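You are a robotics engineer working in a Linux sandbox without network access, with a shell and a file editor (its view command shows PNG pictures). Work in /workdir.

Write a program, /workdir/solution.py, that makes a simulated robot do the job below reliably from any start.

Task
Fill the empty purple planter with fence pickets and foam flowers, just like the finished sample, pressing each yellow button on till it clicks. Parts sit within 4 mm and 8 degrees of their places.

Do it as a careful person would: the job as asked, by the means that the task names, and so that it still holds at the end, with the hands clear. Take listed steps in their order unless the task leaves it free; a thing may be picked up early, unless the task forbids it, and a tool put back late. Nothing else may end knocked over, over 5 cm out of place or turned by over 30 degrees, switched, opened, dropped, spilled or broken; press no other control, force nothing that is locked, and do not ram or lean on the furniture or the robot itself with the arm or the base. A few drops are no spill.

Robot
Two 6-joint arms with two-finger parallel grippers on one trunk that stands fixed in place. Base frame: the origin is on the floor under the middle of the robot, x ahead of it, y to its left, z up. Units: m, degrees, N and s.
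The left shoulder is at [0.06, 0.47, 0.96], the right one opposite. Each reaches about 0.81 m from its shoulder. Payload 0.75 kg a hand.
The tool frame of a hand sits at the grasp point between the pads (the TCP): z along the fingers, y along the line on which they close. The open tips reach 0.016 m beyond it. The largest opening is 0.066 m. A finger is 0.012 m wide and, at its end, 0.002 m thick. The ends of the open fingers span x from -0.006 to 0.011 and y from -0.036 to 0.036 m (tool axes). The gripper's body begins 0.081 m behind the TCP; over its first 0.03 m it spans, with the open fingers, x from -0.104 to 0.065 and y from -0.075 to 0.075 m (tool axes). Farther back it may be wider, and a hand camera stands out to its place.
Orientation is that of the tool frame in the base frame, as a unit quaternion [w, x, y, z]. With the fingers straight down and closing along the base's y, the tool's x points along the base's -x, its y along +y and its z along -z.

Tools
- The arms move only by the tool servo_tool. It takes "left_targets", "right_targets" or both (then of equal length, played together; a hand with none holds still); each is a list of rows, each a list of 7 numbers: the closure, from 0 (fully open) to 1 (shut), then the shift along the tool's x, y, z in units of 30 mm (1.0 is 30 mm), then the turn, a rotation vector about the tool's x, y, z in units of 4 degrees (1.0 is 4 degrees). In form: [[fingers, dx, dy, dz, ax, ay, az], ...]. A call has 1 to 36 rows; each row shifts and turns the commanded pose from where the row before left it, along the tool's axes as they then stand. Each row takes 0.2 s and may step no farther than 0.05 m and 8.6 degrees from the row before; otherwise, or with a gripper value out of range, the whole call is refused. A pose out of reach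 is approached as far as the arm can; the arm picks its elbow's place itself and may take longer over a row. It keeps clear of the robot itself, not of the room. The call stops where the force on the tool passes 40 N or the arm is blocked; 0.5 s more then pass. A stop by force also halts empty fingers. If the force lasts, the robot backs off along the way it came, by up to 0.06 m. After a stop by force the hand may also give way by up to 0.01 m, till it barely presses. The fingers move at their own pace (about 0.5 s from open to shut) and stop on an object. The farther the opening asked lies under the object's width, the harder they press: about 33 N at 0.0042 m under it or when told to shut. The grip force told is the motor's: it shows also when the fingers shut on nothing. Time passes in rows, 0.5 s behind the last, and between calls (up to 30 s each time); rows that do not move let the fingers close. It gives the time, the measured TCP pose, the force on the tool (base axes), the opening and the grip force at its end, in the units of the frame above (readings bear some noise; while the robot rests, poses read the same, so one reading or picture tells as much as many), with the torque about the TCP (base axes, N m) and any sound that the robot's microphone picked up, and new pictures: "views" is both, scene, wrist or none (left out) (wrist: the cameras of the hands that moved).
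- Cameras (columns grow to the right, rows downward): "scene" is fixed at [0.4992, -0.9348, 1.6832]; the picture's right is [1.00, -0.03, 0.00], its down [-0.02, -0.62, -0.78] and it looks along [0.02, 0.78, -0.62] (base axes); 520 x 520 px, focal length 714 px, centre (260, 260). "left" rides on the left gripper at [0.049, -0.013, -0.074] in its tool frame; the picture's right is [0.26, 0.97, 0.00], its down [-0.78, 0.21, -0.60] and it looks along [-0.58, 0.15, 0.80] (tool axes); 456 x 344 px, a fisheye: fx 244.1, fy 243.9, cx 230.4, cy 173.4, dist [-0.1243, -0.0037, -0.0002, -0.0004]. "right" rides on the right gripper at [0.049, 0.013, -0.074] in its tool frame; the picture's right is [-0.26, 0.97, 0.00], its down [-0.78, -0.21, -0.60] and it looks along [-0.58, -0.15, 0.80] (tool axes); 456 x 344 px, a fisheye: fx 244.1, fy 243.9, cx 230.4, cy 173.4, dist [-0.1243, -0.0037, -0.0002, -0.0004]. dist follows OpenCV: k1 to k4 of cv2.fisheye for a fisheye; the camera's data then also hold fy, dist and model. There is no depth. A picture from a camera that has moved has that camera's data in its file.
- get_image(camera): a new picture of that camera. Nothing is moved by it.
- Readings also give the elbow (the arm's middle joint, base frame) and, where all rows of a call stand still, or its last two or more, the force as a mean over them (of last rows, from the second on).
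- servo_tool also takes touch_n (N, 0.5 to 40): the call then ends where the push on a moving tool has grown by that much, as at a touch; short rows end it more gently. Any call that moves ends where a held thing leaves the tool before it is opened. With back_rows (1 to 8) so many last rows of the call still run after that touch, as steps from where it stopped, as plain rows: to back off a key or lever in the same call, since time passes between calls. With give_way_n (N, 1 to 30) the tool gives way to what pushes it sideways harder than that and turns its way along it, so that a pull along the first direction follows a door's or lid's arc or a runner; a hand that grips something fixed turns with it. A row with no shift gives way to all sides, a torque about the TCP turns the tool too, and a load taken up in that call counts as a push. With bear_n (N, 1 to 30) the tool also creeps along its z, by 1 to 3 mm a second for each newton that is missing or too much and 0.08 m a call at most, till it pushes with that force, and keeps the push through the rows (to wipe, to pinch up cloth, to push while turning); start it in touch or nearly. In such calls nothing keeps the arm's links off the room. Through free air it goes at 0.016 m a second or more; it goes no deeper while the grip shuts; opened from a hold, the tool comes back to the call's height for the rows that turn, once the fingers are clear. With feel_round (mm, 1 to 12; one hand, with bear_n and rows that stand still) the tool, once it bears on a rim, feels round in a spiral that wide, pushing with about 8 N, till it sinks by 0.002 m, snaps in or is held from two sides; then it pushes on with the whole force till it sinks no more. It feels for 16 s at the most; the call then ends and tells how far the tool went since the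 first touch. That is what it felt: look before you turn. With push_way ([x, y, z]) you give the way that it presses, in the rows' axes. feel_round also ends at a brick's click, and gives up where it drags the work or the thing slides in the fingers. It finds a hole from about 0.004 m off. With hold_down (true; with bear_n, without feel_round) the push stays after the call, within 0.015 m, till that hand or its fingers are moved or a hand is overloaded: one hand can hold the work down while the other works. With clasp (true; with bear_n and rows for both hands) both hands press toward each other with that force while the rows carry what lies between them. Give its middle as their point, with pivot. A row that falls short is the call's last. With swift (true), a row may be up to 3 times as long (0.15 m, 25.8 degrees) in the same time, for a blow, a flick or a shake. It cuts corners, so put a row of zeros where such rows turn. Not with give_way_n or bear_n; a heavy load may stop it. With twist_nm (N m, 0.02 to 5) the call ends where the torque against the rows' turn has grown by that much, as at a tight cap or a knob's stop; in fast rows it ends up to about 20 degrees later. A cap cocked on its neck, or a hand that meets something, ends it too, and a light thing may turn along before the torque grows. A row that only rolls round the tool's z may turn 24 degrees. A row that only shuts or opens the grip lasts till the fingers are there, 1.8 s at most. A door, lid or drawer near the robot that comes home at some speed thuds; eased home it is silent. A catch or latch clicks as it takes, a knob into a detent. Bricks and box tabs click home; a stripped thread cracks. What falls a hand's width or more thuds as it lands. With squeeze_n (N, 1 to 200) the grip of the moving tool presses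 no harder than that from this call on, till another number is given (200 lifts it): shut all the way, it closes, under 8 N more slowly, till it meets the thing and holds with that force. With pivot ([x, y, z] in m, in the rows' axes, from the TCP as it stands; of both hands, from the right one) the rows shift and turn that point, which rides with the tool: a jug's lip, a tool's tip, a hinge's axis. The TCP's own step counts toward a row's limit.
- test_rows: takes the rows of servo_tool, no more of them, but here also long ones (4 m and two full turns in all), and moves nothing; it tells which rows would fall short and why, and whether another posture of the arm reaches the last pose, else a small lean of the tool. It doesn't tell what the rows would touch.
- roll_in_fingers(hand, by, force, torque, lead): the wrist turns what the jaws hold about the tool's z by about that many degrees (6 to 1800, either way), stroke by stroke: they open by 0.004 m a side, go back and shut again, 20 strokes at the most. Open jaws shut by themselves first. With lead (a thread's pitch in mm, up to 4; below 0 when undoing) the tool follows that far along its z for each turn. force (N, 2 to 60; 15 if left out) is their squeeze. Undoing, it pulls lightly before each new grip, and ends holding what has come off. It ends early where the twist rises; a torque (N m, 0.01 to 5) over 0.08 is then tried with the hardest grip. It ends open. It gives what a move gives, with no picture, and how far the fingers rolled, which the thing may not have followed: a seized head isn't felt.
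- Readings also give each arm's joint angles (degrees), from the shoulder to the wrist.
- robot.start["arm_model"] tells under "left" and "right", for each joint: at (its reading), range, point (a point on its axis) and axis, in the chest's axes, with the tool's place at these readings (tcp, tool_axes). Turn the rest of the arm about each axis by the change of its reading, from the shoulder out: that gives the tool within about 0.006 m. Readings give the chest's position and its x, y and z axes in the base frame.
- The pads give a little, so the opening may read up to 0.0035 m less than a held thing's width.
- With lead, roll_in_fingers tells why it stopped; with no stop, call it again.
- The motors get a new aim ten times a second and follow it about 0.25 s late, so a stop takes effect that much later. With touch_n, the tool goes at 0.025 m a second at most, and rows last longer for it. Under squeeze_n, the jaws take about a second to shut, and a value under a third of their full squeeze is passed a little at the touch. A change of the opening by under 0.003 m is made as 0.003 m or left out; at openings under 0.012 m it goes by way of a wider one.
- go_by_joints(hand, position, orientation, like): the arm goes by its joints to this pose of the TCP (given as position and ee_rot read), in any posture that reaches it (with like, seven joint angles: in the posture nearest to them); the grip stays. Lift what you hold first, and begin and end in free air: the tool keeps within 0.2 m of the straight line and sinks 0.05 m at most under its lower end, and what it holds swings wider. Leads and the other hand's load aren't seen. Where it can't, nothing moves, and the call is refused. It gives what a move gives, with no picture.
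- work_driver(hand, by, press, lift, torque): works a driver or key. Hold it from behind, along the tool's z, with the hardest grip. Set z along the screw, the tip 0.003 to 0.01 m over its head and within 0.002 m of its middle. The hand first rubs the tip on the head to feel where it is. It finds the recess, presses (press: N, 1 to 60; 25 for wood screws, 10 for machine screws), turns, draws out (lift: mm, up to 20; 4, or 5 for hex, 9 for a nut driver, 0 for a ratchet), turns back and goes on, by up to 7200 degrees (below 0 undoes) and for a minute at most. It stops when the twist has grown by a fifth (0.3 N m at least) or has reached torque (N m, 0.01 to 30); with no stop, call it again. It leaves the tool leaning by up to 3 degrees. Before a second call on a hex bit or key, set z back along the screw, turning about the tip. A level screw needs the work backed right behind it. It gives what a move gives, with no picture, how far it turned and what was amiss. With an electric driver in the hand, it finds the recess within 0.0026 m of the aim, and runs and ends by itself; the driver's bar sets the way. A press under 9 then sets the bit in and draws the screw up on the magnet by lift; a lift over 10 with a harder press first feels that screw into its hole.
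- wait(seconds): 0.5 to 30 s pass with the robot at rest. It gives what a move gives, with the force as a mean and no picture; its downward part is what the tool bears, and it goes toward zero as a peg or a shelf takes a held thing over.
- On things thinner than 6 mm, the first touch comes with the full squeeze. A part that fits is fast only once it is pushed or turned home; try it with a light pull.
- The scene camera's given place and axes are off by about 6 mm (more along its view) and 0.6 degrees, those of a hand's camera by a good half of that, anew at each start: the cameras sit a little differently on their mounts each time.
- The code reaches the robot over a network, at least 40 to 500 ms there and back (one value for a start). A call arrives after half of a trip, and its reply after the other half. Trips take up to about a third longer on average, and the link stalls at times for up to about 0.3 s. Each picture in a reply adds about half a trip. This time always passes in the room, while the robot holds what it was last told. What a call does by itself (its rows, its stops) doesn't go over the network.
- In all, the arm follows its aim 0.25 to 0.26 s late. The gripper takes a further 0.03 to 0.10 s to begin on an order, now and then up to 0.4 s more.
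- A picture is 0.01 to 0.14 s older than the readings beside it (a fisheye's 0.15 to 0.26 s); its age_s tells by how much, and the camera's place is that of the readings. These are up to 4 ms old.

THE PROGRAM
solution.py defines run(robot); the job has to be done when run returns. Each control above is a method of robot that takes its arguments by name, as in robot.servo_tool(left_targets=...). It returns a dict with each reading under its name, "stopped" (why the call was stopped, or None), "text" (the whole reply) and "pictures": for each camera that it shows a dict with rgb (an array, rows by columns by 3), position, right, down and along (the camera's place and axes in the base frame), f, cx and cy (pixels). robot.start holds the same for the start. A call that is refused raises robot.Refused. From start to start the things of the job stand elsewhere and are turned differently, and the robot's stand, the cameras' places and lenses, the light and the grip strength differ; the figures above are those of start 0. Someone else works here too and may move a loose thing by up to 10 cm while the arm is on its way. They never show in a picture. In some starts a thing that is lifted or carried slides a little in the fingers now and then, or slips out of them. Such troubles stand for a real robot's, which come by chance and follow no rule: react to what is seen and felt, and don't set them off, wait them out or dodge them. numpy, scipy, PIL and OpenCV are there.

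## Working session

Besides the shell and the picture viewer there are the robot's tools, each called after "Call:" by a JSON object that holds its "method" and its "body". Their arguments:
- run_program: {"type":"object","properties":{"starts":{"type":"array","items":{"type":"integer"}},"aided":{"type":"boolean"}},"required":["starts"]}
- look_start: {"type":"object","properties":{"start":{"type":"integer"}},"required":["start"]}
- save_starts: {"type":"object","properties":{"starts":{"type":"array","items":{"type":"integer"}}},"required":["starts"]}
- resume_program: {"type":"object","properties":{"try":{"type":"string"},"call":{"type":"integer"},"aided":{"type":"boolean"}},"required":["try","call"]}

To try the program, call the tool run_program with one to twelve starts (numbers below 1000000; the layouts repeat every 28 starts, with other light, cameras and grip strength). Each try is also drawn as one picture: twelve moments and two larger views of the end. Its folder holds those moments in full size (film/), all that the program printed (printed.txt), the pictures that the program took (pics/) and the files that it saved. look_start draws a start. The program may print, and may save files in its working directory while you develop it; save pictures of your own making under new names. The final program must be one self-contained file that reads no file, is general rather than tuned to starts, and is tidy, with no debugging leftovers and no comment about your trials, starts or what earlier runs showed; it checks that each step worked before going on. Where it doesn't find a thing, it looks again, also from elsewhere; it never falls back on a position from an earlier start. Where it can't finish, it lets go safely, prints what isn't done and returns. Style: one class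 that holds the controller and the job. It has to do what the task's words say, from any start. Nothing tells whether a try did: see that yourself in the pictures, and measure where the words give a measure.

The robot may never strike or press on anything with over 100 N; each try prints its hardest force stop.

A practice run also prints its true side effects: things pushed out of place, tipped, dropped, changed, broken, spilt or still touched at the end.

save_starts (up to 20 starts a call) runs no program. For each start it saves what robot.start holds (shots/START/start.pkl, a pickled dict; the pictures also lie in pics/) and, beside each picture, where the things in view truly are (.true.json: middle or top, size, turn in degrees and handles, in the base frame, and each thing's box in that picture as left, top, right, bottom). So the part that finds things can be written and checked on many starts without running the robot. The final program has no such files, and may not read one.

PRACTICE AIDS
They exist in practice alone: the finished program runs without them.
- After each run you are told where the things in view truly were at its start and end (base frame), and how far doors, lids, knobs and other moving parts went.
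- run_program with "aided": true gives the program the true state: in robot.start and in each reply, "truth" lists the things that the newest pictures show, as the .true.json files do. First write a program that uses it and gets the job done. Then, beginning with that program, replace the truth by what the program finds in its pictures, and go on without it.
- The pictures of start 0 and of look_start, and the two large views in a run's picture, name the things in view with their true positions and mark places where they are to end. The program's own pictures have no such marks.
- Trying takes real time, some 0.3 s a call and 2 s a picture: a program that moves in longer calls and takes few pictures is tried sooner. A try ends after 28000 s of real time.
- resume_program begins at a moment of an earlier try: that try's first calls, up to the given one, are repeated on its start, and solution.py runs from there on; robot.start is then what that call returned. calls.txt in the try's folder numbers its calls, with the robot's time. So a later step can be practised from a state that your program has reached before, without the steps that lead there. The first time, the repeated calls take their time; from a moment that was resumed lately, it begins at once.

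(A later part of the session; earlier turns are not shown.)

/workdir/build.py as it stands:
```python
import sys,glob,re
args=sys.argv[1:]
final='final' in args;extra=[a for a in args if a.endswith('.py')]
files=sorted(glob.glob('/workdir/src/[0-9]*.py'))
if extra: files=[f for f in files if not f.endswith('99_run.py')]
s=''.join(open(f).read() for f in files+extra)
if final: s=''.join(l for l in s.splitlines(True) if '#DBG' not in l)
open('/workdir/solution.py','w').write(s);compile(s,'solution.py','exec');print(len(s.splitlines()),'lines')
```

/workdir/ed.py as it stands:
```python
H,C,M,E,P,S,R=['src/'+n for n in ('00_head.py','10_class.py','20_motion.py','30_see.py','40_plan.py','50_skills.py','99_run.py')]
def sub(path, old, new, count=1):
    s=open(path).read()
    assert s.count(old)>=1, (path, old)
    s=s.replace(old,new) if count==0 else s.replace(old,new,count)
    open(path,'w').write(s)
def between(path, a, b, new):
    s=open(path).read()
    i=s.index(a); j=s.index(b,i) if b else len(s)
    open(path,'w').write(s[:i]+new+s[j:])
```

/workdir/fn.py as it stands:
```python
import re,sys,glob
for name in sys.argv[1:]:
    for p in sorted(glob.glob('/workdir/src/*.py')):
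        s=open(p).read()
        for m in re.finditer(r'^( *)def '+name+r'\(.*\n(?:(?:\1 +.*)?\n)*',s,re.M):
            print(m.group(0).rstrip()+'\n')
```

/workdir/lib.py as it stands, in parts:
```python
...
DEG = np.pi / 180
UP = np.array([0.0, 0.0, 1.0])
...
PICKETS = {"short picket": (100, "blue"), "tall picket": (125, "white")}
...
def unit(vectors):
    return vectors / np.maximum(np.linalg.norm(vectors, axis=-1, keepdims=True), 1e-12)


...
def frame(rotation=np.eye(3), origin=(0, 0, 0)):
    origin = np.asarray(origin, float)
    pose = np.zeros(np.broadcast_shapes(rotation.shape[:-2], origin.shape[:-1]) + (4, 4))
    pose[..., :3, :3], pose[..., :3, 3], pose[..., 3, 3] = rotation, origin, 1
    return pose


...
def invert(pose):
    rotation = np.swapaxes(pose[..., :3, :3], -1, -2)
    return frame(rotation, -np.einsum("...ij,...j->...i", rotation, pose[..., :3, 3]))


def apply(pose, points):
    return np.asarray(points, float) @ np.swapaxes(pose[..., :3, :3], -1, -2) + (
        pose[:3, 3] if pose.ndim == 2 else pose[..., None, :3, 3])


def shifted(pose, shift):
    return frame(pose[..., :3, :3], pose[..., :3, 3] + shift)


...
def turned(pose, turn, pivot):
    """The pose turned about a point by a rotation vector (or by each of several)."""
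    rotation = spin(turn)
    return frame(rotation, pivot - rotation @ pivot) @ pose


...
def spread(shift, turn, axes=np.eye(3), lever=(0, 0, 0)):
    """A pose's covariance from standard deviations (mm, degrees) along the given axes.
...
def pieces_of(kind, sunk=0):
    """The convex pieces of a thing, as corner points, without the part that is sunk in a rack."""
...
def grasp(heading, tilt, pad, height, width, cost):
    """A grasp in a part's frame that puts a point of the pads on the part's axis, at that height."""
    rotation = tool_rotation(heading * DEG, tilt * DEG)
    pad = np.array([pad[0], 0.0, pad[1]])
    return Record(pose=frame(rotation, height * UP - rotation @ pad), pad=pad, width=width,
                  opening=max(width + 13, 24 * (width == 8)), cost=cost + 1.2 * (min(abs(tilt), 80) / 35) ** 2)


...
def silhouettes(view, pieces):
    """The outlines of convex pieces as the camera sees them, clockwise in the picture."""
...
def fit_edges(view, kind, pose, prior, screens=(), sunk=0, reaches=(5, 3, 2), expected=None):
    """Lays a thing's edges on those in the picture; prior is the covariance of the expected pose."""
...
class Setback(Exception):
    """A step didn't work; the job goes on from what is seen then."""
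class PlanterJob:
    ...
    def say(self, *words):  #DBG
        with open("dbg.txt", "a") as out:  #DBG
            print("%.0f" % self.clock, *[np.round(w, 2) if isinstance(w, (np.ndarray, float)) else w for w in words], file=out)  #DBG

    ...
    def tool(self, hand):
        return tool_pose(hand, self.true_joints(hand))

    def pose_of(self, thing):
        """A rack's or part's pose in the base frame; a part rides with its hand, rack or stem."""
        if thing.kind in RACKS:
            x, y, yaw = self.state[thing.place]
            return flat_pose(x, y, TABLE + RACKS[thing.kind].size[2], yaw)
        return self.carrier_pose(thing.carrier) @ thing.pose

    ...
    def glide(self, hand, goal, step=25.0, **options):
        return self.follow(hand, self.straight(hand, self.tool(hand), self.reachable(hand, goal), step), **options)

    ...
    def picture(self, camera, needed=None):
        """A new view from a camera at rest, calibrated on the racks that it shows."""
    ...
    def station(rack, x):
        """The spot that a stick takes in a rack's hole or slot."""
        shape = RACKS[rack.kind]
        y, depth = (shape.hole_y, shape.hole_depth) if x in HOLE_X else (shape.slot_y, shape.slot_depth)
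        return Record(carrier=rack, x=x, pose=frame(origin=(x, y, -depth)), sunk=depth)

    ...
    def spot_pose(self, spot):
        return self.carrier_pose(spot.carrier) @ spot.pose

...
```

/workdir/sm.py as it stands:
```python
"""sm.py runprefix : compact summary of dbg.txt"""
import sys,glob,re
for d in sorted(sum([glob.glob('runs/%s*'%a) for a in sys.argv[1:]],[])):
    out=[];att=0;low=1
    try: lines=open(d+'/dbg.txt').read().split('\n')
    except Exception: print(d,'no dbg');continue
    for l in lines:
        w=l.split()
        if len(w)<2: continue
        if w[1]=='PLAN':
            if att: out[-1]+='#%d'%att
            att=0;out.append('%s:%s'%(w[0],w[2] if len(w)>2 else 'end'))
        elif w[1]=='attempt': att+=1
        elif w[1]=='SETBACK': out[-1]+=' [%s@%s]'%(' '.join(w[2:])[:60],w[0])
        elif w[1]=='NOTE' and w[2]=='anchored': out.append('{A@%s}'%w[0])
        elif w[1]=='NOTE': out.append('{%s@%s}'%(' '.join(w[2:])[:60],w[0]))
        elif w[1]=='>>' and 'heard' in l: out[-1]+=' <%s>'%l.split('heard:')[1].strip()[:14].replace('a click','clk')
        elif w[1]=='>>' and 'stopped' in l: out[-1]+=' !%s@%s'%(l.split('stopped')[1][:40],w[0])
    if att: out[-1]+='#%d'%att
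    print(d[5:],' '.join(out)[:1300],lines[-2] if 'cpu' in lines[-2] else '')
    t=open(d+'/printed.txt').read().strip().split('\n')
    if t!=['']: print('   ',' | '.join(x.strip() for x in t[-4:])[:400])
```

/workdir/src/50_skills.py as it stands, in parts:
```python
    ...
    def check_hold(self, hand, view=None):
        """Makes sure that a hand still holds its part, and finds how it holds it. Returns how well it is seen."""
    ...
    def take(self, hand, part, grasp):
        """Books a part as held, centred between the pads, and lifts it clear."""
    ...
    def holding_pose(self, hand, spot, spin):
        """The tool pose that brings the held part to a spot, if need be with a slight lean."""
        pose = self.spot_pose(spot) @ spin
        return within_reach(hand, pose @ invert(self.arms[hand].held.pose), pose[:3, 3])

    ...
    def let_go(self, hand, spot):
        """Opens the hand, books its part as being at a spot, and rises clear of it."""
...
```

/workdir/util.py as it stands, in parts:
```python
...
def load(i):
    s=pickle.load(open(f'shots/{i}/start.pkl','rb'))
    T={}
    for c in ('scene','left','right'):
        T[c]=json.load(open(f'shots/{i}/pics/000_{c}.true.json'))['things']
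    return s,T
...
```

```bash
cd /workdir && python3 fn.py set_free station | cut -c1-170; grep -n "\.sunk *=\|\.sunk,.*=\|, part.sunk =" src/*.py | cut -c1-170; cat > /tmp/e.py <<'E'
from ed import *
between(S,'    def take(self, hand, part, grasp):','    def holding_pose(','''    def take(self, hand, part, grasp):
        """Books a part as held, centred between the pads, and lifts it clear."""
        arm, pose, start = self.arms[hand], self.pose_of(part), self.tool(hand)
        hole = self.station(part.carrier, part.x) if part.sunk else None
        touch = apply(grasp.pose, grasp.pad)
        between = apply(invert(start) @ pose, touch) * (1, 0, 1)
        arm.held, arm.grasp, arm.sighted = part, grasp, False
        part.carrier, part.x, part.sunk = hand, None, 0
        part.pose = frame(grasp.pose[:3, :3].T, between - grasp.pose[:3, :3].T @ touch)
        if hole:
            upright = np.cross(pose[:3, 2], UP)
            ease = min(np.linalg.norm(upright) - 4 * DEG, 4 * DEG)
            if getattr(self, "jams", 0) and part.kind in PICKETS and abs(hole.x) > 60:  #DBG
                self.jams, ease, upright = self.jams - 1, 13 * DEG, -upright  #DBG
            if ease > DEG:  # a stick that leans as far as it can would jam
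                self.say("NOTE eased", ease / DEG)  #DBG
                self.glide(hand, turned(start, ease * unit(upright), apply(pose, hole.sunk / 2 * UP)), step=4)
            self.glide(hand, shifted(self.tool(hand), (hole.sunk + 4) * unit(pose[:3, 2] + UP)), step=4)
        self.glide(hand, shifted(self.tool(hand), 26 * UP), step=8, still=1)
        view = self.picture(hand)
        if hole and self.hangs_on(view, hole, self.tool(hand)[:3, 3] - start[:3, 3]):
            self.glide(hand, shifted(start, UP), step=3, still=1)
            self.let_go(hand, hole)
            raise Setback("the %s jams in the %s" % (part.kind, hole.carrier.name))
        self.check_hold(hand, view)

    def hangs_on(self, view, hole, lift):
        """Whether the rack has come up with a stick that was lifted from a hole."""
        rack, mouth = hole.carrier, apply(self.spot_pose(hole), hole.sunk * UP) + lift
        if view.tracked[rack.name]:
            return False
        raised, screens = shifted(self.pose_of(rack), lift), self.screens(view)
        for sag in (0, 7 * DEG, 14 * DEG):
            start = turned(raised, sag * unit(np.cross(UP, raised[:3, 3] - mouth)), mouth)
            prior = spread(2.5, 4, lever=start[:3, 3] - mouth)
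            fit = fit_edges(view, rack.kind, start, prior, screens, reaches=(7, 5, 3, 2))
            drop = mouth[2] - apply(fit.pose @ hole.pose, hole.sunk * UP)[2]
            self.say("  hangs", fit.share, fit.count, drop)  #DBG
            if fit.count >= 40 and fit.share > 0.55 and drop < 18:
                return True
        return False

''')
E
PYTHONPATH=.:$PYTHONPATH python3 /tmp/e.py; grep -n "def holding_pose" -B3 src/50_skills.py | head
```

```text
    def set_free(self, hand):
        """Lowers whatever a hand holds onto a free patch of the table and lets go of it there."""
        arm, options = self.arms[hand], []
        middle = apply(arm.held.pose, PARTS[arm.held.kind][0] / 2 * UP)
        balls = np.vstack([bulk_of(part.kind, self.pose_of(part)) for part in self.parts
                           if part.pose is not None and part is not arm.held])
        for patch, turn, tilt in product(self.free_patches(45) or self.free_patches(10), (0, -45, 45), (-34, -20, 0, 20, 35, 48)):
            point = np.r_[patch, TABLE + 2]
            pose = frame(tool_rotation(np.arctan2(*(point - SHOULDERS[hand])[1::-1]) + turn * DEG, tilt * DEG))
            pose = shifted(pose, point - self.lowest_point(hand, pose))
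            points = apply(pose, hand_points(arm.grasp.opening))
            gap = min(np.min(gaps_to_hand(apply(invert(pose), balls[:, :3]), arm.grasp.opening) - balls[:, 3]), points[:, 0].min() - 170,
                      *(gaps_to_rack(points, rack.kind, self.pose_of(rack)).min() for rack in self.racks.values()))
            slant = 0 if arm.held.kind in STICKS else np.arccos(np.clip((pose @ arm.held.pose)[2, 2], -1, 1)) / DEG
            options.append((posture_cost(joints_for(hand, pose)) + crowding(gap - 8) + apply(pose, middle)[2] / 4 + slant / 3, pose))
        pose = min(options, key=lambda option: option[0])[1]
        self.say("NOTE set free", pose[:3, 3], np.arccos(-pose[2, 2]) / DEG, np.arccos((pose @ arm.held.pose)[2, 2]) / DEG)  #DBG
        self.travel(hand, shifted(pose, 10 * UP))
        self.picture(hand)
        self.glide(hand, pose, step=4, still=1)
        self.grip(hand, arm.grasp.opening)
        self.lose(arm.held)

    def station(rack, x):
        """The spot that a stick takes in a rack's hole or slot."""
        shape = RACKS[rack.kind]
        y, depth = (shape.hole_y, shape.hole_depth) if x in HOLE_X else (shape.slot_y, shape.slot_depth)
        return Record(carrier=rack, x=x, pose=frame(origin=(x, y, -depth)), sunk=depth)

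src/30_see.py:84:        part = Record(kind=kind, carrier=spot.carrier, x=spot.x, pose=spot.pose, sunk=spot.sunk, sample=sample,
src/40_plan.py:17:            spot.pose, spot.sunk = spot.pose @ flat_pose(0, 0, height, yaw), 0
src/50_skills.py:85:        part.carrier, part.x, part.pose, part.sunk = None, None, None, 0
src/50_skills.py:94:            arm.held.sunk = int(np.clip(BLOSSOM_WIDTH - arm.opening, 0, 12))
src/50_skills.py:190:        part.carrier, part.x, part.sunk = hand, None, 0
src/50_skills.py:249:        before, part.sunk = part.pose, sunk
src/50_skills.py:251:        change, part.sunk = invert(before) @ part.pose, 0
src/50_skills.py:319:        part.x, part.sunk = spot.x, spot.sunk
223-                return True
224-        return False
225-
226:    def holding_pose(self, hand, spot, spin):
```

```bash
cd /workdir && cat > h2.py <<'E'
from b1 import *
R=pickle.load(open('h1.pkl','rb'))
def test(v,rk,mouth,lift,screens):
    kind,pose=rk[:2];out=[]
    raised=shifted(pose,lift);local=apply(invert(pose),mouth);mouth=mouth+lift
    for sag in (0,7*DEG,14*DEG):
        start=turned(raised,sag*unit(np.cross(UP,raised[:3,3]-mouth)),mouth)
        f=fit_edges(v,kind,start,spread(2.5,4,lever=start[:3,3]-mouth),screens,reaches=(7,5,3,2))
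        out.append((f.share*(f.count>=40),f.count,mouth[2]-apply(f.pose,local)[2]))
    return np.array(out)
def one(r):
    run,k,kind,v,u,rk,mouth,lift,held,pose,_=r
    w=Record(**vars(v));w.rgb=w.rgb.astype(np.float32);w.maps={}
    return run,k,kind,rk[0],test(w,rk,mouth,lift,w.fingers+silhouettes(w,[apply(held,q) for q in pieces_of(kind,0)]))
if __name__=='__main__':
    with Pool(2) as p: res=p.map(one,R,8)
    for r in sorted(res,key=lambda r:-r[4][:,0].max())[:6]: print(*r[:4],*r[4])
E
python3 h2.py; grep -n "self.log = \|self.log," src/10_class.py
```

```text
035_start218 256 tall picket holder [  0.17 163.    -0.51] [  0.25 153.     2.  ] [  0.72 144.     3.2 ]
032_start233 299 tall picket holder [  0.26 146.    -3.77] [  0.52 122.     3.67] [  0.44 121.     3.79]
035_start247 198 tall picket holder [  0.14 207.     4.04] [  0.14 207.     0.97] [  0.48 187.    20.63]
033_start237 497 tall stem holder [  0.33 129.     3.31] [  0.32 133.     2.62] [  0.2  152.     2.44]
035_start238 659 medium stem holder [  0.15 173.    -1.08] [  0.33 172.     9.  ] [  0.2  196.     4.86]
032_start14 428 tall stem holder [  0.22 177.     1.14] [  0.21 173.     5.96] [  0.33 174.     6.76]
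26:        self.log = []  #DBG
```

```bash
cd /workdir && python3 show.py 032_start233 0 2000 i=294,295,296,299,301,303 c=3 o=1; python3 - <<'E'
import pickle
L=pickle.load(open('/workdir/runs/032_start233/log.pkl','rb'))
for n in (294,299,301):
    print(n,L[n]['t'],[ (t['centre'],t.get('tilt')) for t in L[n].get('truth',[]) if 'holder' in t['name']])
E
```

```text
4
294 479.1 [([0.431, -0.134, 0.771], 0)]
299 486.2 [([0.431, -0.133, 0.771], 0)]
301 491.8 []
```

View /workdir/v/a.png

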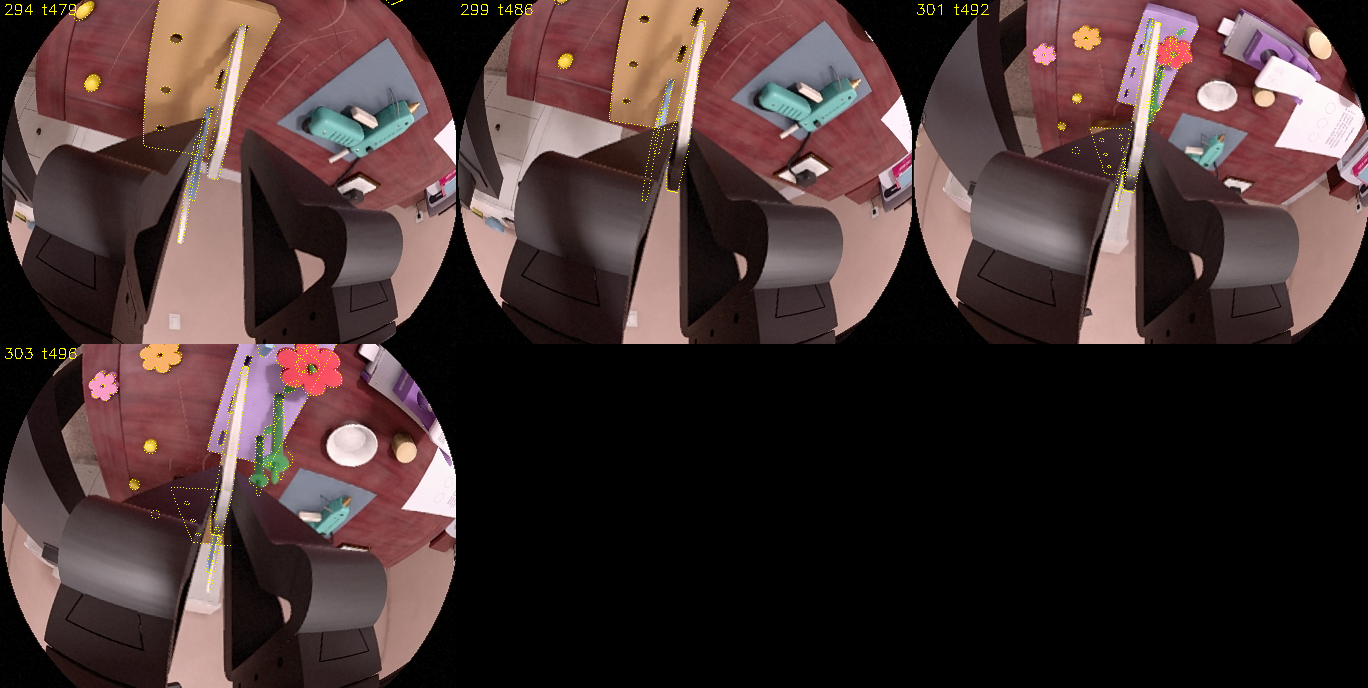

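```bash
cd /workdir && cat > /tmp/e.py <<'E'
from ed import *
sub(S,'for sag in (0, 7 * DEG, 14 * DEG):','for sag in np.arange(4) * 5 * DEG:')
sub(C,'        self.log = []  #DBG\n','        self.log = []  #DBG\n        self.jams = 3  #DBG\n')
E
PYTHONPATH=.:$PYTHONPATH python3 /tmp/e.py; python3 build.py
```

```text
2285 lines
```

Call:
{"method": "run_program", "body": {"starts": [218,250], "aided": true}}

```text
start 218: the program ran to its end; ended at 999 s after 771 calls; force stops 0; side effects: fb picket on the floor; picture: runs/036_start218/film.png
truly, at the start (base frame, m): doll planter middle [0.457, 0.086, 0.778], turned -73.0 degrees; short fence picket middle [0.457, -0.146, 0.816], turned -91.0 degrees; tall fence picket middle [0.456, -0.191, 0.828], turned -91.0 degrees; tall fence picket middle [0.459, -0.056, 0.828], turned -91.0 degrees; short fence picket middle [0.459, -0.101, 0.816], turned -91.0 degrees; medium flower stem middle [0.419, -0.122, 0.81], turned -91.0 degrees; foam blossom middle [0.346, 0.106, 0.764], turned 109.0 degrees; tall flower stem middle [0.418, -0.177, 0.823], turned -91.0 degrees; foam blossom middle [0.259, 0.056, 0.764], turned 121.0 degrees; short flower stem middle [0.42, -0.067, 0.799], turned -91.0 degrees; foam blossom middle [0.304, 0.215, 0.764], turned 143.0 degrees; flower button middle [0.321, 0.045, 0.766], turned 120.0 degrees; flower button middle [0.287, -0.051, 0.766], turned -122.0 degrees; flower button middle [0.511, -0.063, 0.766], turned -164.0 degrees; stick holder middle [0.441, -0.123, 0.771], turned -91.0 degrees; sample planter middle [0.363, 0.409, 0.829], turned -81.0 degrees
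truly, at the end (base frame, m): doll planter middle [0.457, 0.086, 0.778], turned -73.0 degrees; short fence picket middle [0.458, 0.157, 0.822], turned -73.0 degrees; tall fence picket middle [0.318, -0.341, 0.002], turned 100.0 degrees; tall fence picket middle [0.473, 0.115, 0.834], turned -73.0 degrees; short fence picket middle [0.499, 0.029, 0.822], turned -72.0 degrees; foam blossom middle [0.428, 0.135, 0.856], turned 167.0 degrees; tall flower stem middle [0.445, 0.082, 0.832], turned 1.0 degrees; foam blossom middle [0.445, 0.081, 0.881], turned 48.0 degrees; short flower stem middle [0.462, 0.03, 0.808], turned -57.0 degrees; foam blossom middle [0.462, 0.03, 0.834], turned -132.0 degrees; flower button middle [0.429, 0.135, 0.866], turned 121.0 degrees; flower button middle [0.445, 0.082, 0.891], turned -122.0 degrees; flower button middle [0.462, 0.03, 0.844], turned -128.0 degrees; sample planter middle [0.363, 0.409, 0.829], turned -81.0 degrees; foam strip middle [0.583, 0.52, 0.761], turned -95.0 degrees; foam strip middle [0.579, 0.465, 0.761], turned -91.0 degrees
truly, parts that move: glue gun trigger slides from 0 (shut) to 10 (open) mm: -0 at the start, -0 to -0 on the way, -0 at the end; punch lever turns from 0 (shut) to 20 (open) degrees: -0 at the start, -0 to -0 on the way, -0 at the end; punch ram slides from 0 (shut) to 22 (open) mm: 22 at the start, 22 to 22 on the way, 22 at the end; punch catch drawer slides from 0 (shut) to 62 (open) mm: 0 at the start, 0 to 0 on the way, 0 at the end; glue gun switch slides from 0 (shut) to 9 (open) mm: 0 at the start, 0 to 0 on the way, 0 at the end; right desk drawer slides from 0 (shut) to 320 (open) mm: 0 at the start, 0 to 0 on the way, 0 at the end
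Not done: the tall picket at +22 mm along the planter.

start 250: the program ran to its end; ended at 1116 s after 645 calls; force stops 0; side effects: none; picture: runs/036_start250/film.png
truly, at the start (base frame, m): doll planter middle [0.482, 0.004, 0.778], turned -91.0 degrees; short fence picket middle [0.486, -0.253, 0.816], turned -90.0 degrees; tall fence picket middle [0.485, -0.298, 0.828], turned -90.0 degrees; tall fence picket middle [0.485, -0.163, 0.828], turned -90.0 degrees; short fence picket middle [0.486, -0.208, 0.816], turned -90.0 degrees; medium flower stem middle [0.447, -0.231, 0.81], turned -90.0 degrees; foam blossom middle [0.397, -0.082, 0.764], turned -179.0 degrees; tall flower stem middle [0.447, -0.286, 0.823], turned -90.0 degrees; foam blossom middle [0.379, 0.067, 0.764], turned -36.0 degrees; short flower stem middle [0.447, -0.176, 0.799], turned -90.0 degrees; foam blossom middle [0.286, 0.027, 0.764], turned 2.0 degrees; flower button middle [0.364, -0.025, 0.766], turned 113.0 degrees; flower button middle [0.438, 0.138, 0.766], turned 6.0 degrees; flower button middle [0.309, -0.07, 0.766], turned 81.0 degrees; punch lever middle [0.617, 0.135, 0.847], turned to -0.0 degrees (shut 0.0, open 20.0); punch ram middle [0.59, 0.135, 0.794], slid to 0.022 (shut 0.0, open 0.022)
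truly, at the end (base frame, m): doll planter middle [0.481, 0.005, 0.778], turned -90.0 degrees; short fence picket middle [0.504, 0.072, 0.822], turned 89.0 degrees; tall fence picket middle [0.578, -0.11, 0.779], turned -145.0 degrees; tall fence picket middle [0.503, 0.028, 0.834], turned -91.0 degrees; short fence picket middle [0.503, -0.063, 0.822], turned -91.0 degrees; medium flower stem middle [0.537, -0.184, 0.841], turned -77.0 degrees; foam blossom middle [0.397, -0.082, 0.764], turned -179.0 degrees; tall flower stem middle [0.801, -0.219, 0.766], turned -63.0 degrees; foam blossom middle [0.379, 0.067, 0.764], turned -36.0 degrees; short flower stem middle [0.505, -0.133, 0.833], turned -76.0 degrees; foam blossom middle [0.286, 0.027, 0.764], turned 2.0 degrees; flower button middle [0.364, -0.025, 0.766], turned 113.0 degrees; flower button middle [0.438, 0.138, 0.766], turned 6.0 degrees; flower button middle [0.309, -0.07, 0.766], turned 81.0 degrees; sample planter middle [0.436, 0.318, 0.829], turned -68.0 degrees; foam strip middle [0.583, 0.42, 0.761], turned -95.0 degrees
truly, parts that move: punch lever turns from 0 (shut) to 20 (open) degrees: -0 at the start, -0 to -0 on the way, -0 at the end; punch ram slides from 0 (shut) to 22 (open) mm: 22 at the start, 22 to 22 on the way, 22 at the end; glue gun trigger slides from 0 (shut) to 10 (open) mm: -0 at the start, -0 to -0 on the way, -0 at the end; glue gun switch slides from 0 (shut) to 9 (open) mm: 0 at the start, 0 to 0 on the way, 0 at the end; punch catch drawer slides from 0 (shut) to 62 (open) mm: 0 at the start, 0 to 0 on the way, 0 at the end
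Not done: the tall picket at +22 mm along the planter.
Not done: the medium stem at -55 mm along the planter.
Not done: the pink blossom at -55 mm along the planter.
Not done: the button at -55 mm along the planter.
Not done: the tall stem at +0 mm along the planter.
Not done: the orange blossom at +0 mm along the planter.
Not done: the button at +0 mm along the planter.
Not done: the short stem at +55 mm along the planter.
Not done: the red blossom at +55 mm along the planter.
Not done: the button at +55 mm along the planter.
```

```bash
cd /workdir && python3 sm.py 036 | grep -v "Not done" | sed 's/=[0-9]*//g; s/ <snap>//g' | cut -c1-900; for s in 218 250; do grep -n "eased\|hangs\|SETBACK\|LOST\|thud" runs/036_start$s/dbg.txt | head -40 | cut -c1-150; done
```

```text
036_start218 64:tpi-22:L42/20 {eased 13.0@103}#1 139:spi+67:R31/20 {eased 4.0@166}#4 242:tpi+22:R10/20>h-67 {eased 13.0@258} <thud, thud, th> [the tall picket jams in the holder@272] 272:tpi+22:R18/20>h-67 <thud> [the tall picket has moved@277] 277:tpi+22:R18/20>h-67 {eased 13.0@296} [the tall picket is not where it should be@300] 318:sst+55:R25/4#1 370:spi-67:R10/20>h-67 {eased 4.0@388}#1 423:spi-67:L48/20#1 494:tpi+22:L10/20 [the tall picket is not where it should be@500] 525:mst-55:L36/4#1 588:pbl-55:L0/42#1 634:tst+0:R42/8#3 719:bbu-55:L0/17#1 771:rbl+55:L10/42#1 810:obl+0:R36/42#1 862:bbu+0:L0/17#1 916:bbu+55:R31/17#1 976:end 998 cpu 84.52
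036_start250 65:tpi-22:R42/20 {eased 13.0@94}#1 127:spi+67:R18/20 {eased 4.0@145}#1 179:spi-67:R25/4>p+22 {eased 4.0@196}#2 250:spi-67:L56/20#1 319:tpi+22:R25/20 {eased 13.0@340} <thud, thud sto> [the tall picket is not where it should be@351] 368:tpi+22:R126/20>T [the tall picket is not where it should be@384] 408:mst-55:R31/4 {rack not tracked@423} [the holder can't be seen@445] 445:mst-55:R36/4 {rack not tracked@452} [the holder can't be seen@473] 473:mst-55:R31/4 {rack not tracked@480} [the holder can't be seen@502] 502:mst-55:R36/4 {rack not tracked@508} [the holder can't be seen@531] 531:mst-55:R25/4 {rack not tracked@538} [the holder can't be seen@560] 560:sst+55:R10/4 {rack not tracked@566} [the holder can't be seen@587] 587:sst+55:R18/4 {rack not tracked@593} [the holder can't be seen@614] 614:sst+55:R25/4 {rack not tracked@621} [the holder can't be seen@642] 642:sst+55:R31/4 {r
70:103 NOTE eased 13.0
72:108   hangs 0.01 76 -1.06
73:108   hangs 0.01 69 0.24
74:108   hangs 0.14 78 3.57
75:108   hangs 0.18 76 3.75
122:166 NOTE eased 4.0
223:258 NOTE eased 13.0
227:263   hangs 0.68 228 1.94
228:272    >> heard: thud, thud, thud
229:272 SETBACK the tall picket jams in the holder
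231:275    >> heard: thud
236:277 SETBACK the tall picket has moved
249:296 NOTE eased 13.0
253:300 LOST tall picket
254:300 SETBACK the tall picket is not where it should be
399:388 NOTE eased 4.0
452:458   hangs 0.01 134 0.12
453:458   hangs 0.02 134 -0.54
454:458   hangs 0.01 112 0.15
455:458   hangs 0.0 96 0.0
492:500 LOST tall picket
493:500 SETBACK the tall picket is not where it should be
66:94 NOTE eased 13.0
68:99   hangs 0.06 68 -0.27
69:99   hangs 0.09 80 2.26
70:99   hangs 0.12 72 -2.79
71:99   hangs 0.1 52 -0.55
120:145 NOTE eased 4.0
173:196 NOTE eased 4.0
235:282   hangs 0.18 219 1.83
236:282   hangs 0.21 195 0.62
237:282   hangs 0.24 199 -1.24
238:282   hangs 0.16 178 1.16
281:340 NOTE eased 13.0
284:346   hangs 0.26 187 -2.96
285:346   hangs 0.26 186 -4.09
286:346   hangs 0.31 182 -0.62
287:346   hangs 0.31 182 -0.96
290:351    >> heard: thud, thud stopped in row 17 (right hand): the held thing left the tool; the commanded pose is now the measured one
291:351 LOST tall picket
292:351 SETBACK the tall picket is not where it should be
398:384 LOST tall picket
399:384 SETBACK the tall picket is not where it should be
526:445 SETBACK the holder can't be seen
553:473 SETBACK the holder can't be seen
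579:502 SETBACK the holder can't be seen
607:531 SETBACK the holder can't be seen
633:560 SETBACK the holder can't be seen
660:587 SETBACK the holder can't be seen
687:614 SETBACK the holder can't be seen
714:642 SETBACK the holder can't be seen
740:671 SETBACK the holder can't be seen
767:700 SETBACK the holder can't be seen
794:728 SETBACK the holder can't be seen
821:756 SETBACK the holder can't be seen
848:786 SETBACK the holder can't be seen
874:815 SETBACK the holder can't be seen
900:844 SETBACK the holder can't be seen
925:874 SETBACK the holder can't be seen
952:902 SETBACK the holder can't be seen
979:930 SETBACK the holder can't be seen
1007:958 SETBACK the holder can't be seen
```

View /workdir/runs/036_start250/film.png

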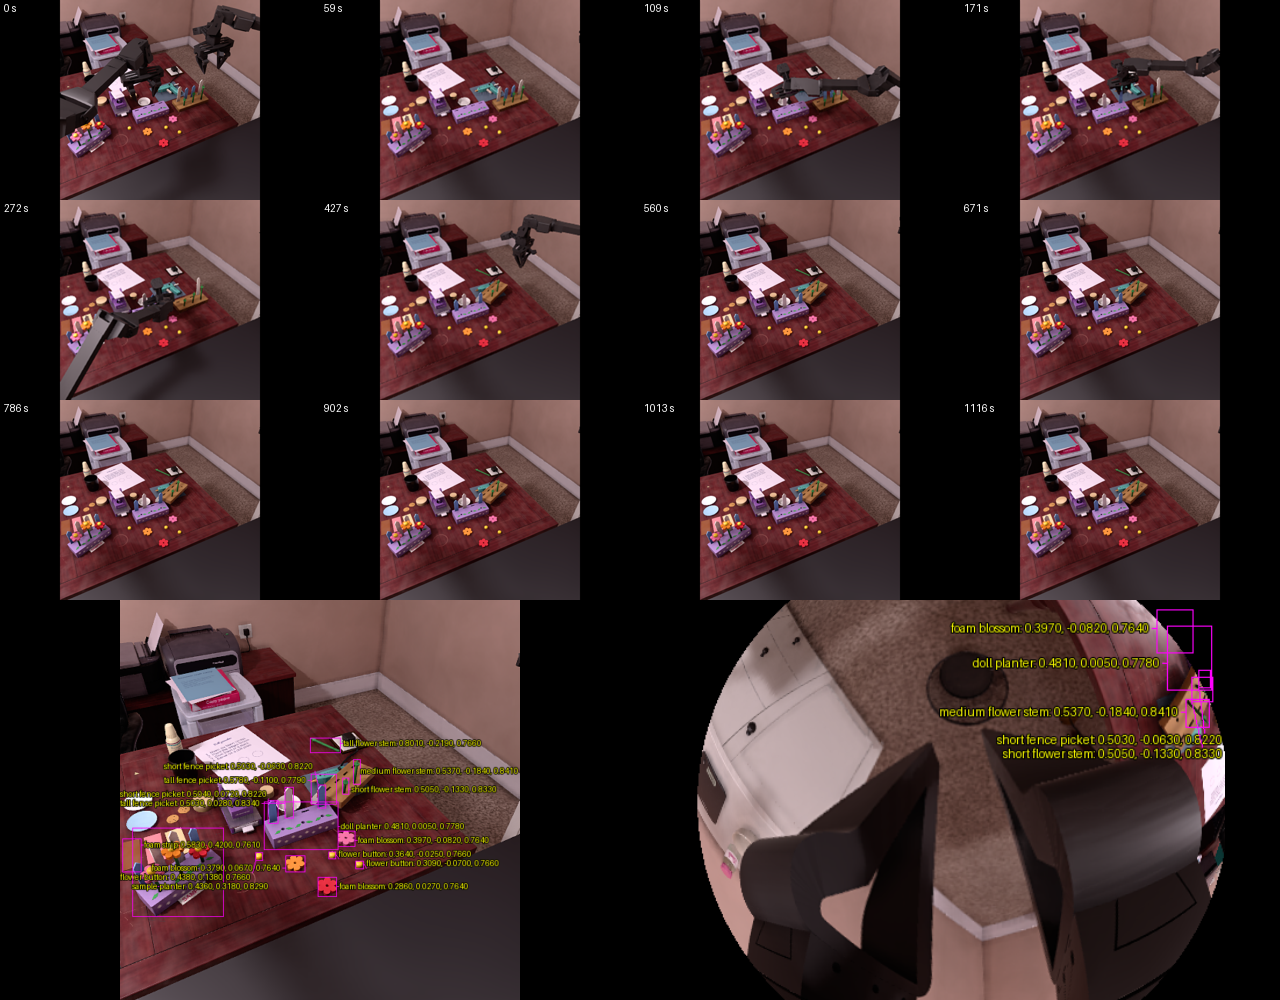

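```bash
cd /workdir && cat > /tmp/a.py <<'E'
from dev import *
for run,t0,t1 in (('036_start218',255,302),('036_start250',335,352)):
  L=pickle.load(open('runs/%s/log.pkl'%run,'rb'))
  for n,o in enumerate(L):
    if not t0<=o['t']<=t1: continue
    h=o['hand']
    if 'view_pose' in o:
        print(n,'%.0f'%o['t'],'PIC',[(t['name'][:5],t['centre'],t['yaw'],t.get('tilt')) for t in o.get('truth',[]) if ('tall fence' in t['name'] and t['centre'][1]<-.05) or 'holder' in t['name']])
    else: print(n,'%.0f'%o['t'],o[h+'_position'],o[h+'_force'],o[h+'_opening'],o['stopped'] or '')
E
PYTHONPATH=.:$PYTHONPATH python3 /tmp/a.py | cut -c1-220; python3 show.py 036_start250 335 352 c=3 o=1; cp v/a.png v/b.png;  python3 show.py 036_start218 255 302 c=4 o=1 n=8; python3 -c "
import cv2,numpy as np
a,b=cv2.imread('v/a.png'),cv2.imread('v/b.png');b=np.pad(b,((0,0),(0,a.shape[1]-b.shape[1]),(0,0)));cv2.imwrite('v/a.png',np.vstack([a,b]))"
```

```text
193 255 [0.475, -0.1889, 0.8735] [-10.9, -7.5, 1.8] 0.033 
194 256 [0.4746, -0.1887, 0.8735] [-12.7, -9.2, -0.7] 0.033 
195 257 [0.4749, -0.1879, 0.875] [-17.7, -11.7, -1.2] 0.033 
196 258 [0.4751, -0.1877, 0.875] [-10.8, -7.4, 1.5] 0.0189 
197 260 [0.4982, -0.1881, 0.8734] [-21.5, -11.9, 0.6] 0.0189 
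198 262 [0.4987, -0.1879, 0.889] [-3.7, -0.8, -10.1] 0.0189 
199 263 [0.499, -0.188, 0.9126] [-5.5, -1.4, -10.8] 0.0189 
200 263 PIC [('tall ', [0.487, -0.188, 0.866], -89.0, 10), ('stick', [0.455, -0.125, 0.792], -88.0, 13)]
201 268 [0.4805, -0.1884, 0.8919] [15.8, 8.9, 8.2] 0.0189 
202 269 [0.4805, -0.1883, 0.892] [-1.8, -2.4, 0.8] 0.0189 
203 270 [0.4808, -0.1876, 0.8916] [7.8, 5.2, 2.5] 0.033 
204 272 [0.4801, -0.1883, 0.9233] [-2.7, 0.1, -9.0] 0.033 
205 275 [0.4806, -0.1884, 0.9249] [4.2, 3.0, -6.8] 0.033 
206 277 [0.4591, -0.1881, 0.9355] [15.7, 12.1, -0.9] 0.033 
207 277 PIC [('tall ', [0.318, -0.341, 0.002], 100.0, 90), ('stick', [0.456, -0.128, 0.771], -87.0, 0)]
208 280 [0.4586, -0.1882, 0.9357] [12.1, 10.7, -1.0] 0.033 
209 282 [0.479, -0.1965, 0.935] [-14.1, -9.7, -0.9] 0.033 
210 282 PIC [('tall ', [0.318, -0.341, 0.002], 100.0, 90), ('stick', [0.456, -0.128, 0.771], -87.0, 0)]
211 284 [0.48, -0.1956, 0.9248] [-2.0, -1.4, 3.0] 0.033 
212 284 PIC [('tall ', [0.318, -0.341, 0.002], 100.0, 90), ('stick', [0.456, -0.128, 0.771], -87.0, 0)]
213 286 [0.4778, -0.1973, 0.9258] [11.2, 9.0, -3.1] 0.033 
214 286 [0.4793, -0.1958, 0.928] [8.8, 6.7, 1.5] 0.033 
215 288 [0.4798, -0.1947, 0.8795] [4.2, 2.2, 6.3] 0.033 
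216 288 PIC [('tall ', [0.318, -0.341, 0.002], 100.0, 90), ('stick', [0.456, -0.128, 0.771], -87.0, 0)]
217 290 [0.479, -0.1954, 0.8746] [-8.2, -4.9, 3.4] 0.033 
218 290 [0.4782, -0.1964, 0.8745] [-11.8, -8.5, -2.9] 0.033 
219 291 [0.4797, -0.1969, 0.8755] [-12.0, -8.3, -1.7] 0.033 
220 292 [0.4807, -0.1952, 0.8765] [0.3, -0.1, 5.0] 0.033 
221 293 [0.4788, -0.1959, 0.8758] [3.9, 1.6, -1.8] 0.033 
222 294 [0.4788, -0.1956, 0.8752] [6.5, 6.6, 2.7] 0.033 
223 294 [0.4797, -0.1952, 0.8753] [5.5, 5.4, 3.1] 0.033 
224 296 [0.4794, -0.1958, 0.8746] [6.1, 5.2, 2.7] 0.0 
225 297 [0.4793, -0.196, 0.8744] [5.2, 5.0, 2.0] 0.0 
226 298 [0.479, -0.198, 0.8952] [-0.7, -1.7, -9.1] 0.0 
227 300 [0.4785, -0.1986, 0.9214] [-0.1, -1.8, -9.9] 0.0 
228 300 PIC [('tall ', [0.318, -0.341, 0.002], 100.0, 90), ('stick', [0.456, -0.128, 0.771], -87.0, 0)]
241 337 [0.5013, -0.2913, 0.8783] [0.1, -0.3, 5.0] 0.0331 
242 337 PIC [('tall ', [0.498, -0.294, 0.828], -88.0, 9), ('stick', [0.467, -0.229, 0.771], -88.0, 0)]
243 338 [0.5023, -0.2923, 0.875] [-2.8, 0.1, 4.9] 0.0331 
244 339 [0.5022, -0.2925, 0.8753] [-11.8, -6.2, 0.1] 0.0331 
245 340 [0.5022, -0.292, 0.8754] [-5.9, -2.3, 1.2] 0.019 
246 342 [0.5262, -0.2909, 0.873] [-14.2, -6.0, 2.3] 0.019 
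247 344 [0.5256, -0.2912, 0.8883] [-0.1, 0.8, -10.5] 0.019 
248 346 [0.5256, -0.2914, 0.9114] [1.5, 2.6, -10.8] 0.019 
249 346 PIC [('tall ', [0.513, -0.294, 0.866], -88.0, 17), ('stick', [0.473, -0.231, 0.796], -86.0, 15)]
250 351 [0.4336, -0.0479, 1.0347] [-7.8, -10.1, -6.0] 0.0 stopped in row 17 (right hand): the held thing left the tool; the commanded pose is now the measured one
2
6
```

View /workdir/v/a.png

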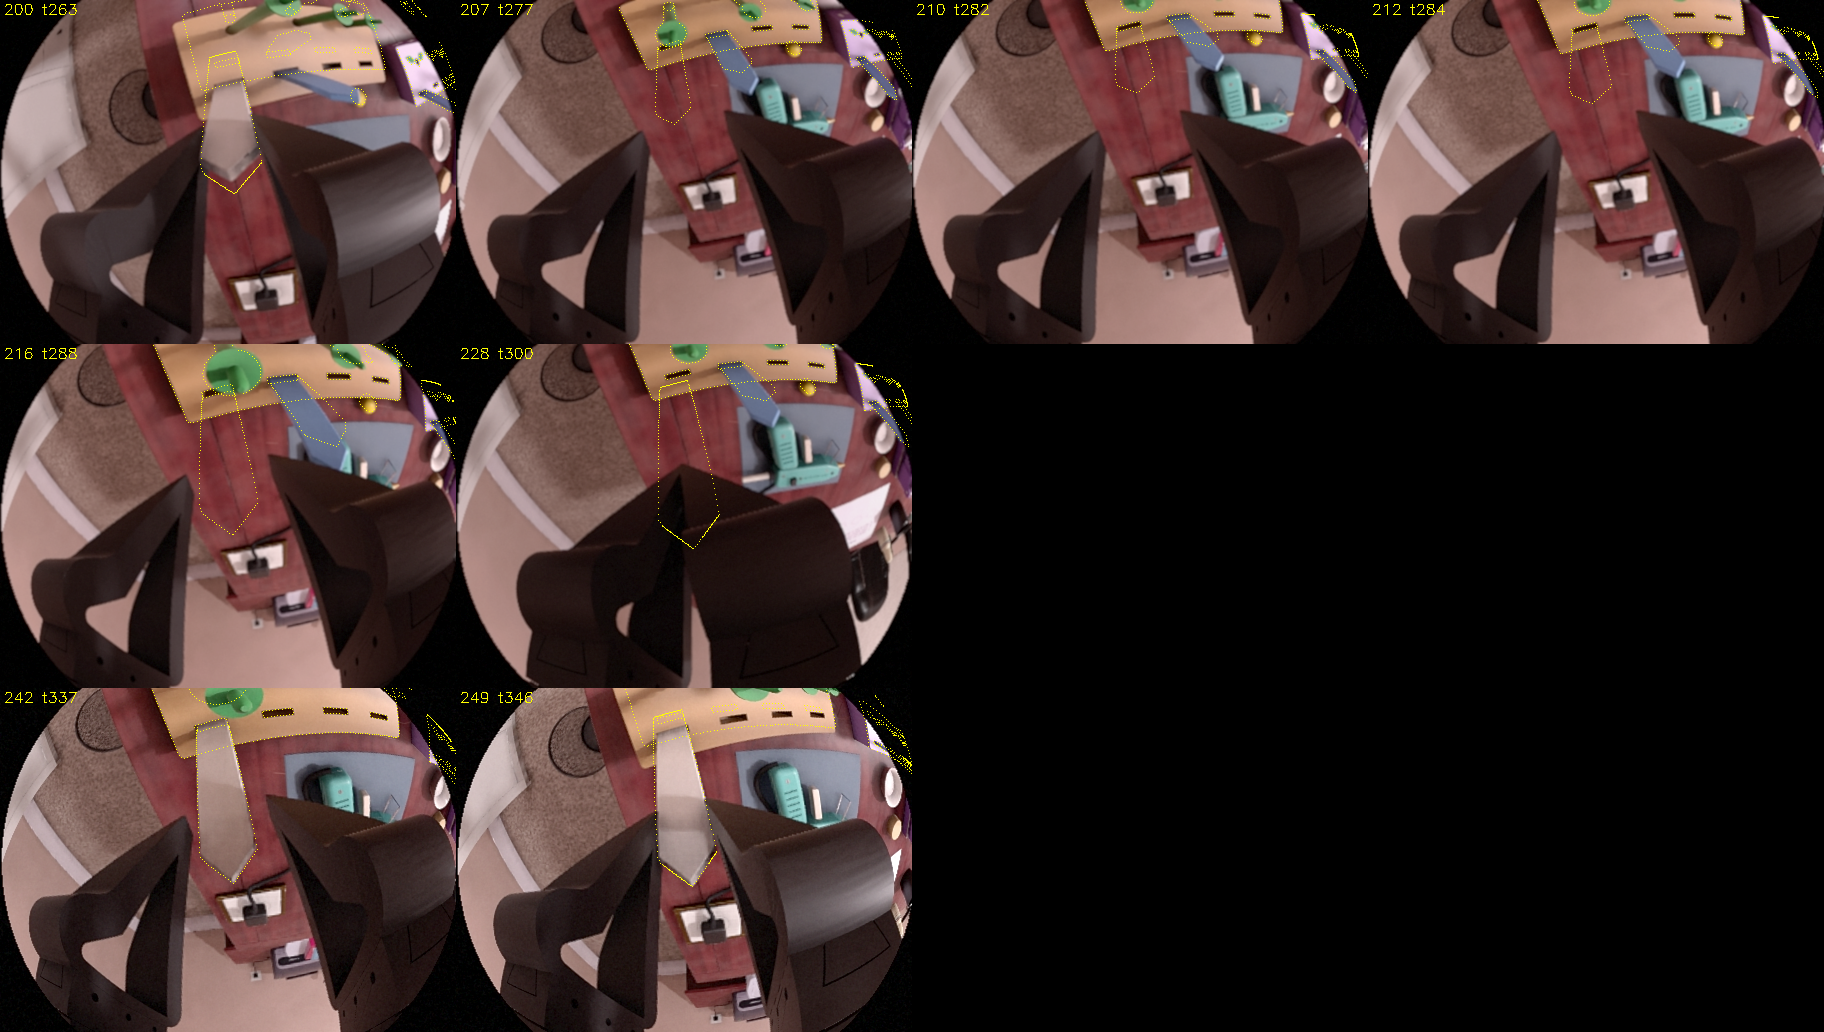

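```bash
cd /workdir && python3 fn.py probe | cut -c1-170; cat > /tmp/a.py <<'E'
from dev import *
from collections import Counter
R=pickle.load(open('h1.pkl','rb'));C=Counter();D={}
for r in R:
    run,k=r[:2];name=r[5][0]
    if run not in D: D[run]=[l.split() for l in open('runs/%s/dbg.txt'%run) if ' track ' in l]
    w=[w for w in D[run] if int(w[2])==k and w[4]==name]
    C[w[0][5] if w else 'none']+=1
    if w and w[0][5]=='False': print(run,k,r[2],w[0][4:8])
print(C)
print(Counter((r[2].split()[1],r[5][0],int(np.arccos(r[9][2,2])/DEG/2)*2) for r in R))
E
PYTHONPATH=.:$PYTHONPATH python3 /tmp/a.py; grep " track 249\| track 200" runs/036_start*/dbg.txt | cut -c1-120
```

```text
    def probe(self, hand, point, mouth, depth, firm, leeway=0.3, gentle=5):
        """Steps a point of the tool down through a mouth till it is at that depth, stalls or clicks.

        Just above the mouth it goes on only within the leeway of its way and pushes gently; below it firmly.
        Returns how deep the point has come."""
        arm, arc, clicks = self.arms[hand], self.arc(hand, point), self.clicks
        give = np.sum((mouth - SHOULDERS[hand])[:2] ** 2) / SHOULDER_STIFFNESS  # mm per newton
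        force, patience, middle = 0.0, 10, arm.middle
        for _ in range(45):
            here = apply(self.tool(hand), point)
            height, stalled = here[2] - mouth[2], force * give > 1.5
            if height < -depth or self.clicks > clicks:
                break
            if max(force, arm.force[2] - 4) > firm if height < -1.2 else force * max(give, 0.8) > gentle + max(height, 0):
                break
            off = np.linalg.norm(self.metric(hand, point, 0) @ (here - mouth))
            if patience and not stalled and 0.9 < height < 4.5 and off > leeway:
                patience, step = patience - 1, 0
                reply = self.inch(hand, point, mouth + max(height, 2.5) * arc, 0.2)
            else:
                step = max(2, 3.5 * give) if stalled and height < -1.2 else 2 if height > -5 else 3
                beside = (arc - UP) * (max(height, 0) - step if stalled else max(height - step, -0.5))
                reply = self.inch(hand, point, mouth + (height - step) * UP + beside, 0.45)
            gained = here[2] - apply(self.tool(hand), point)[2]
            if step:
                force = max(step - gained, 0) / give + force * (gained < min(step / 2, 1.2))
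            middle = arm.middle if force < 1 and height > 0 else middle
            self.say("   probe", apply(self.tool(hand), point) - mouth, "off %.2f step %.1f force %.1f" % (np.linalg.norm(self.metric(hand, point, 0) @ (apply(self.tool(h
            if reply["stopped"]:
                break
        arm.middle = middle
        return mouth[2] - apply(self.tool(hand), point)[2]

035_start218 256 tall picket ['holder', 'False', '0.25', '110']
Counter({'True': 205, 'None': 19, 'none': 15, 'False': 1})
Counter({('picket', 'holder', 4): 81, ('stem', 'holder', 0): 78, ('picket', 'holder', 2): 23, ('picket', 'holder', 0): 20, ('picket', 'planter', 0): 17, ('picket', 'holder', 8): 7, ('picket', 'holder', 6): 7, ('picket', 'planter', 2): 7})
runs/036_start218/dbg.txt:263   track 200 right planter None 0.97 34  [0. 0. 0. 0. 0. 0.]
runs/036_start218/dbg.txt:263   track 200 right holder False 0.27 167  [0. 0. 0. 0. 0. 0.]
runs/036_start250/dbg.txt:346   track 249 right planter None 0.0 0  [0. 0. 0. 0. 0. 0.]
runs/036_start250/dbg.txt:346   track 249 right holder False 0.23 136  [0. 0. 0. 0. 0. 0.]
```

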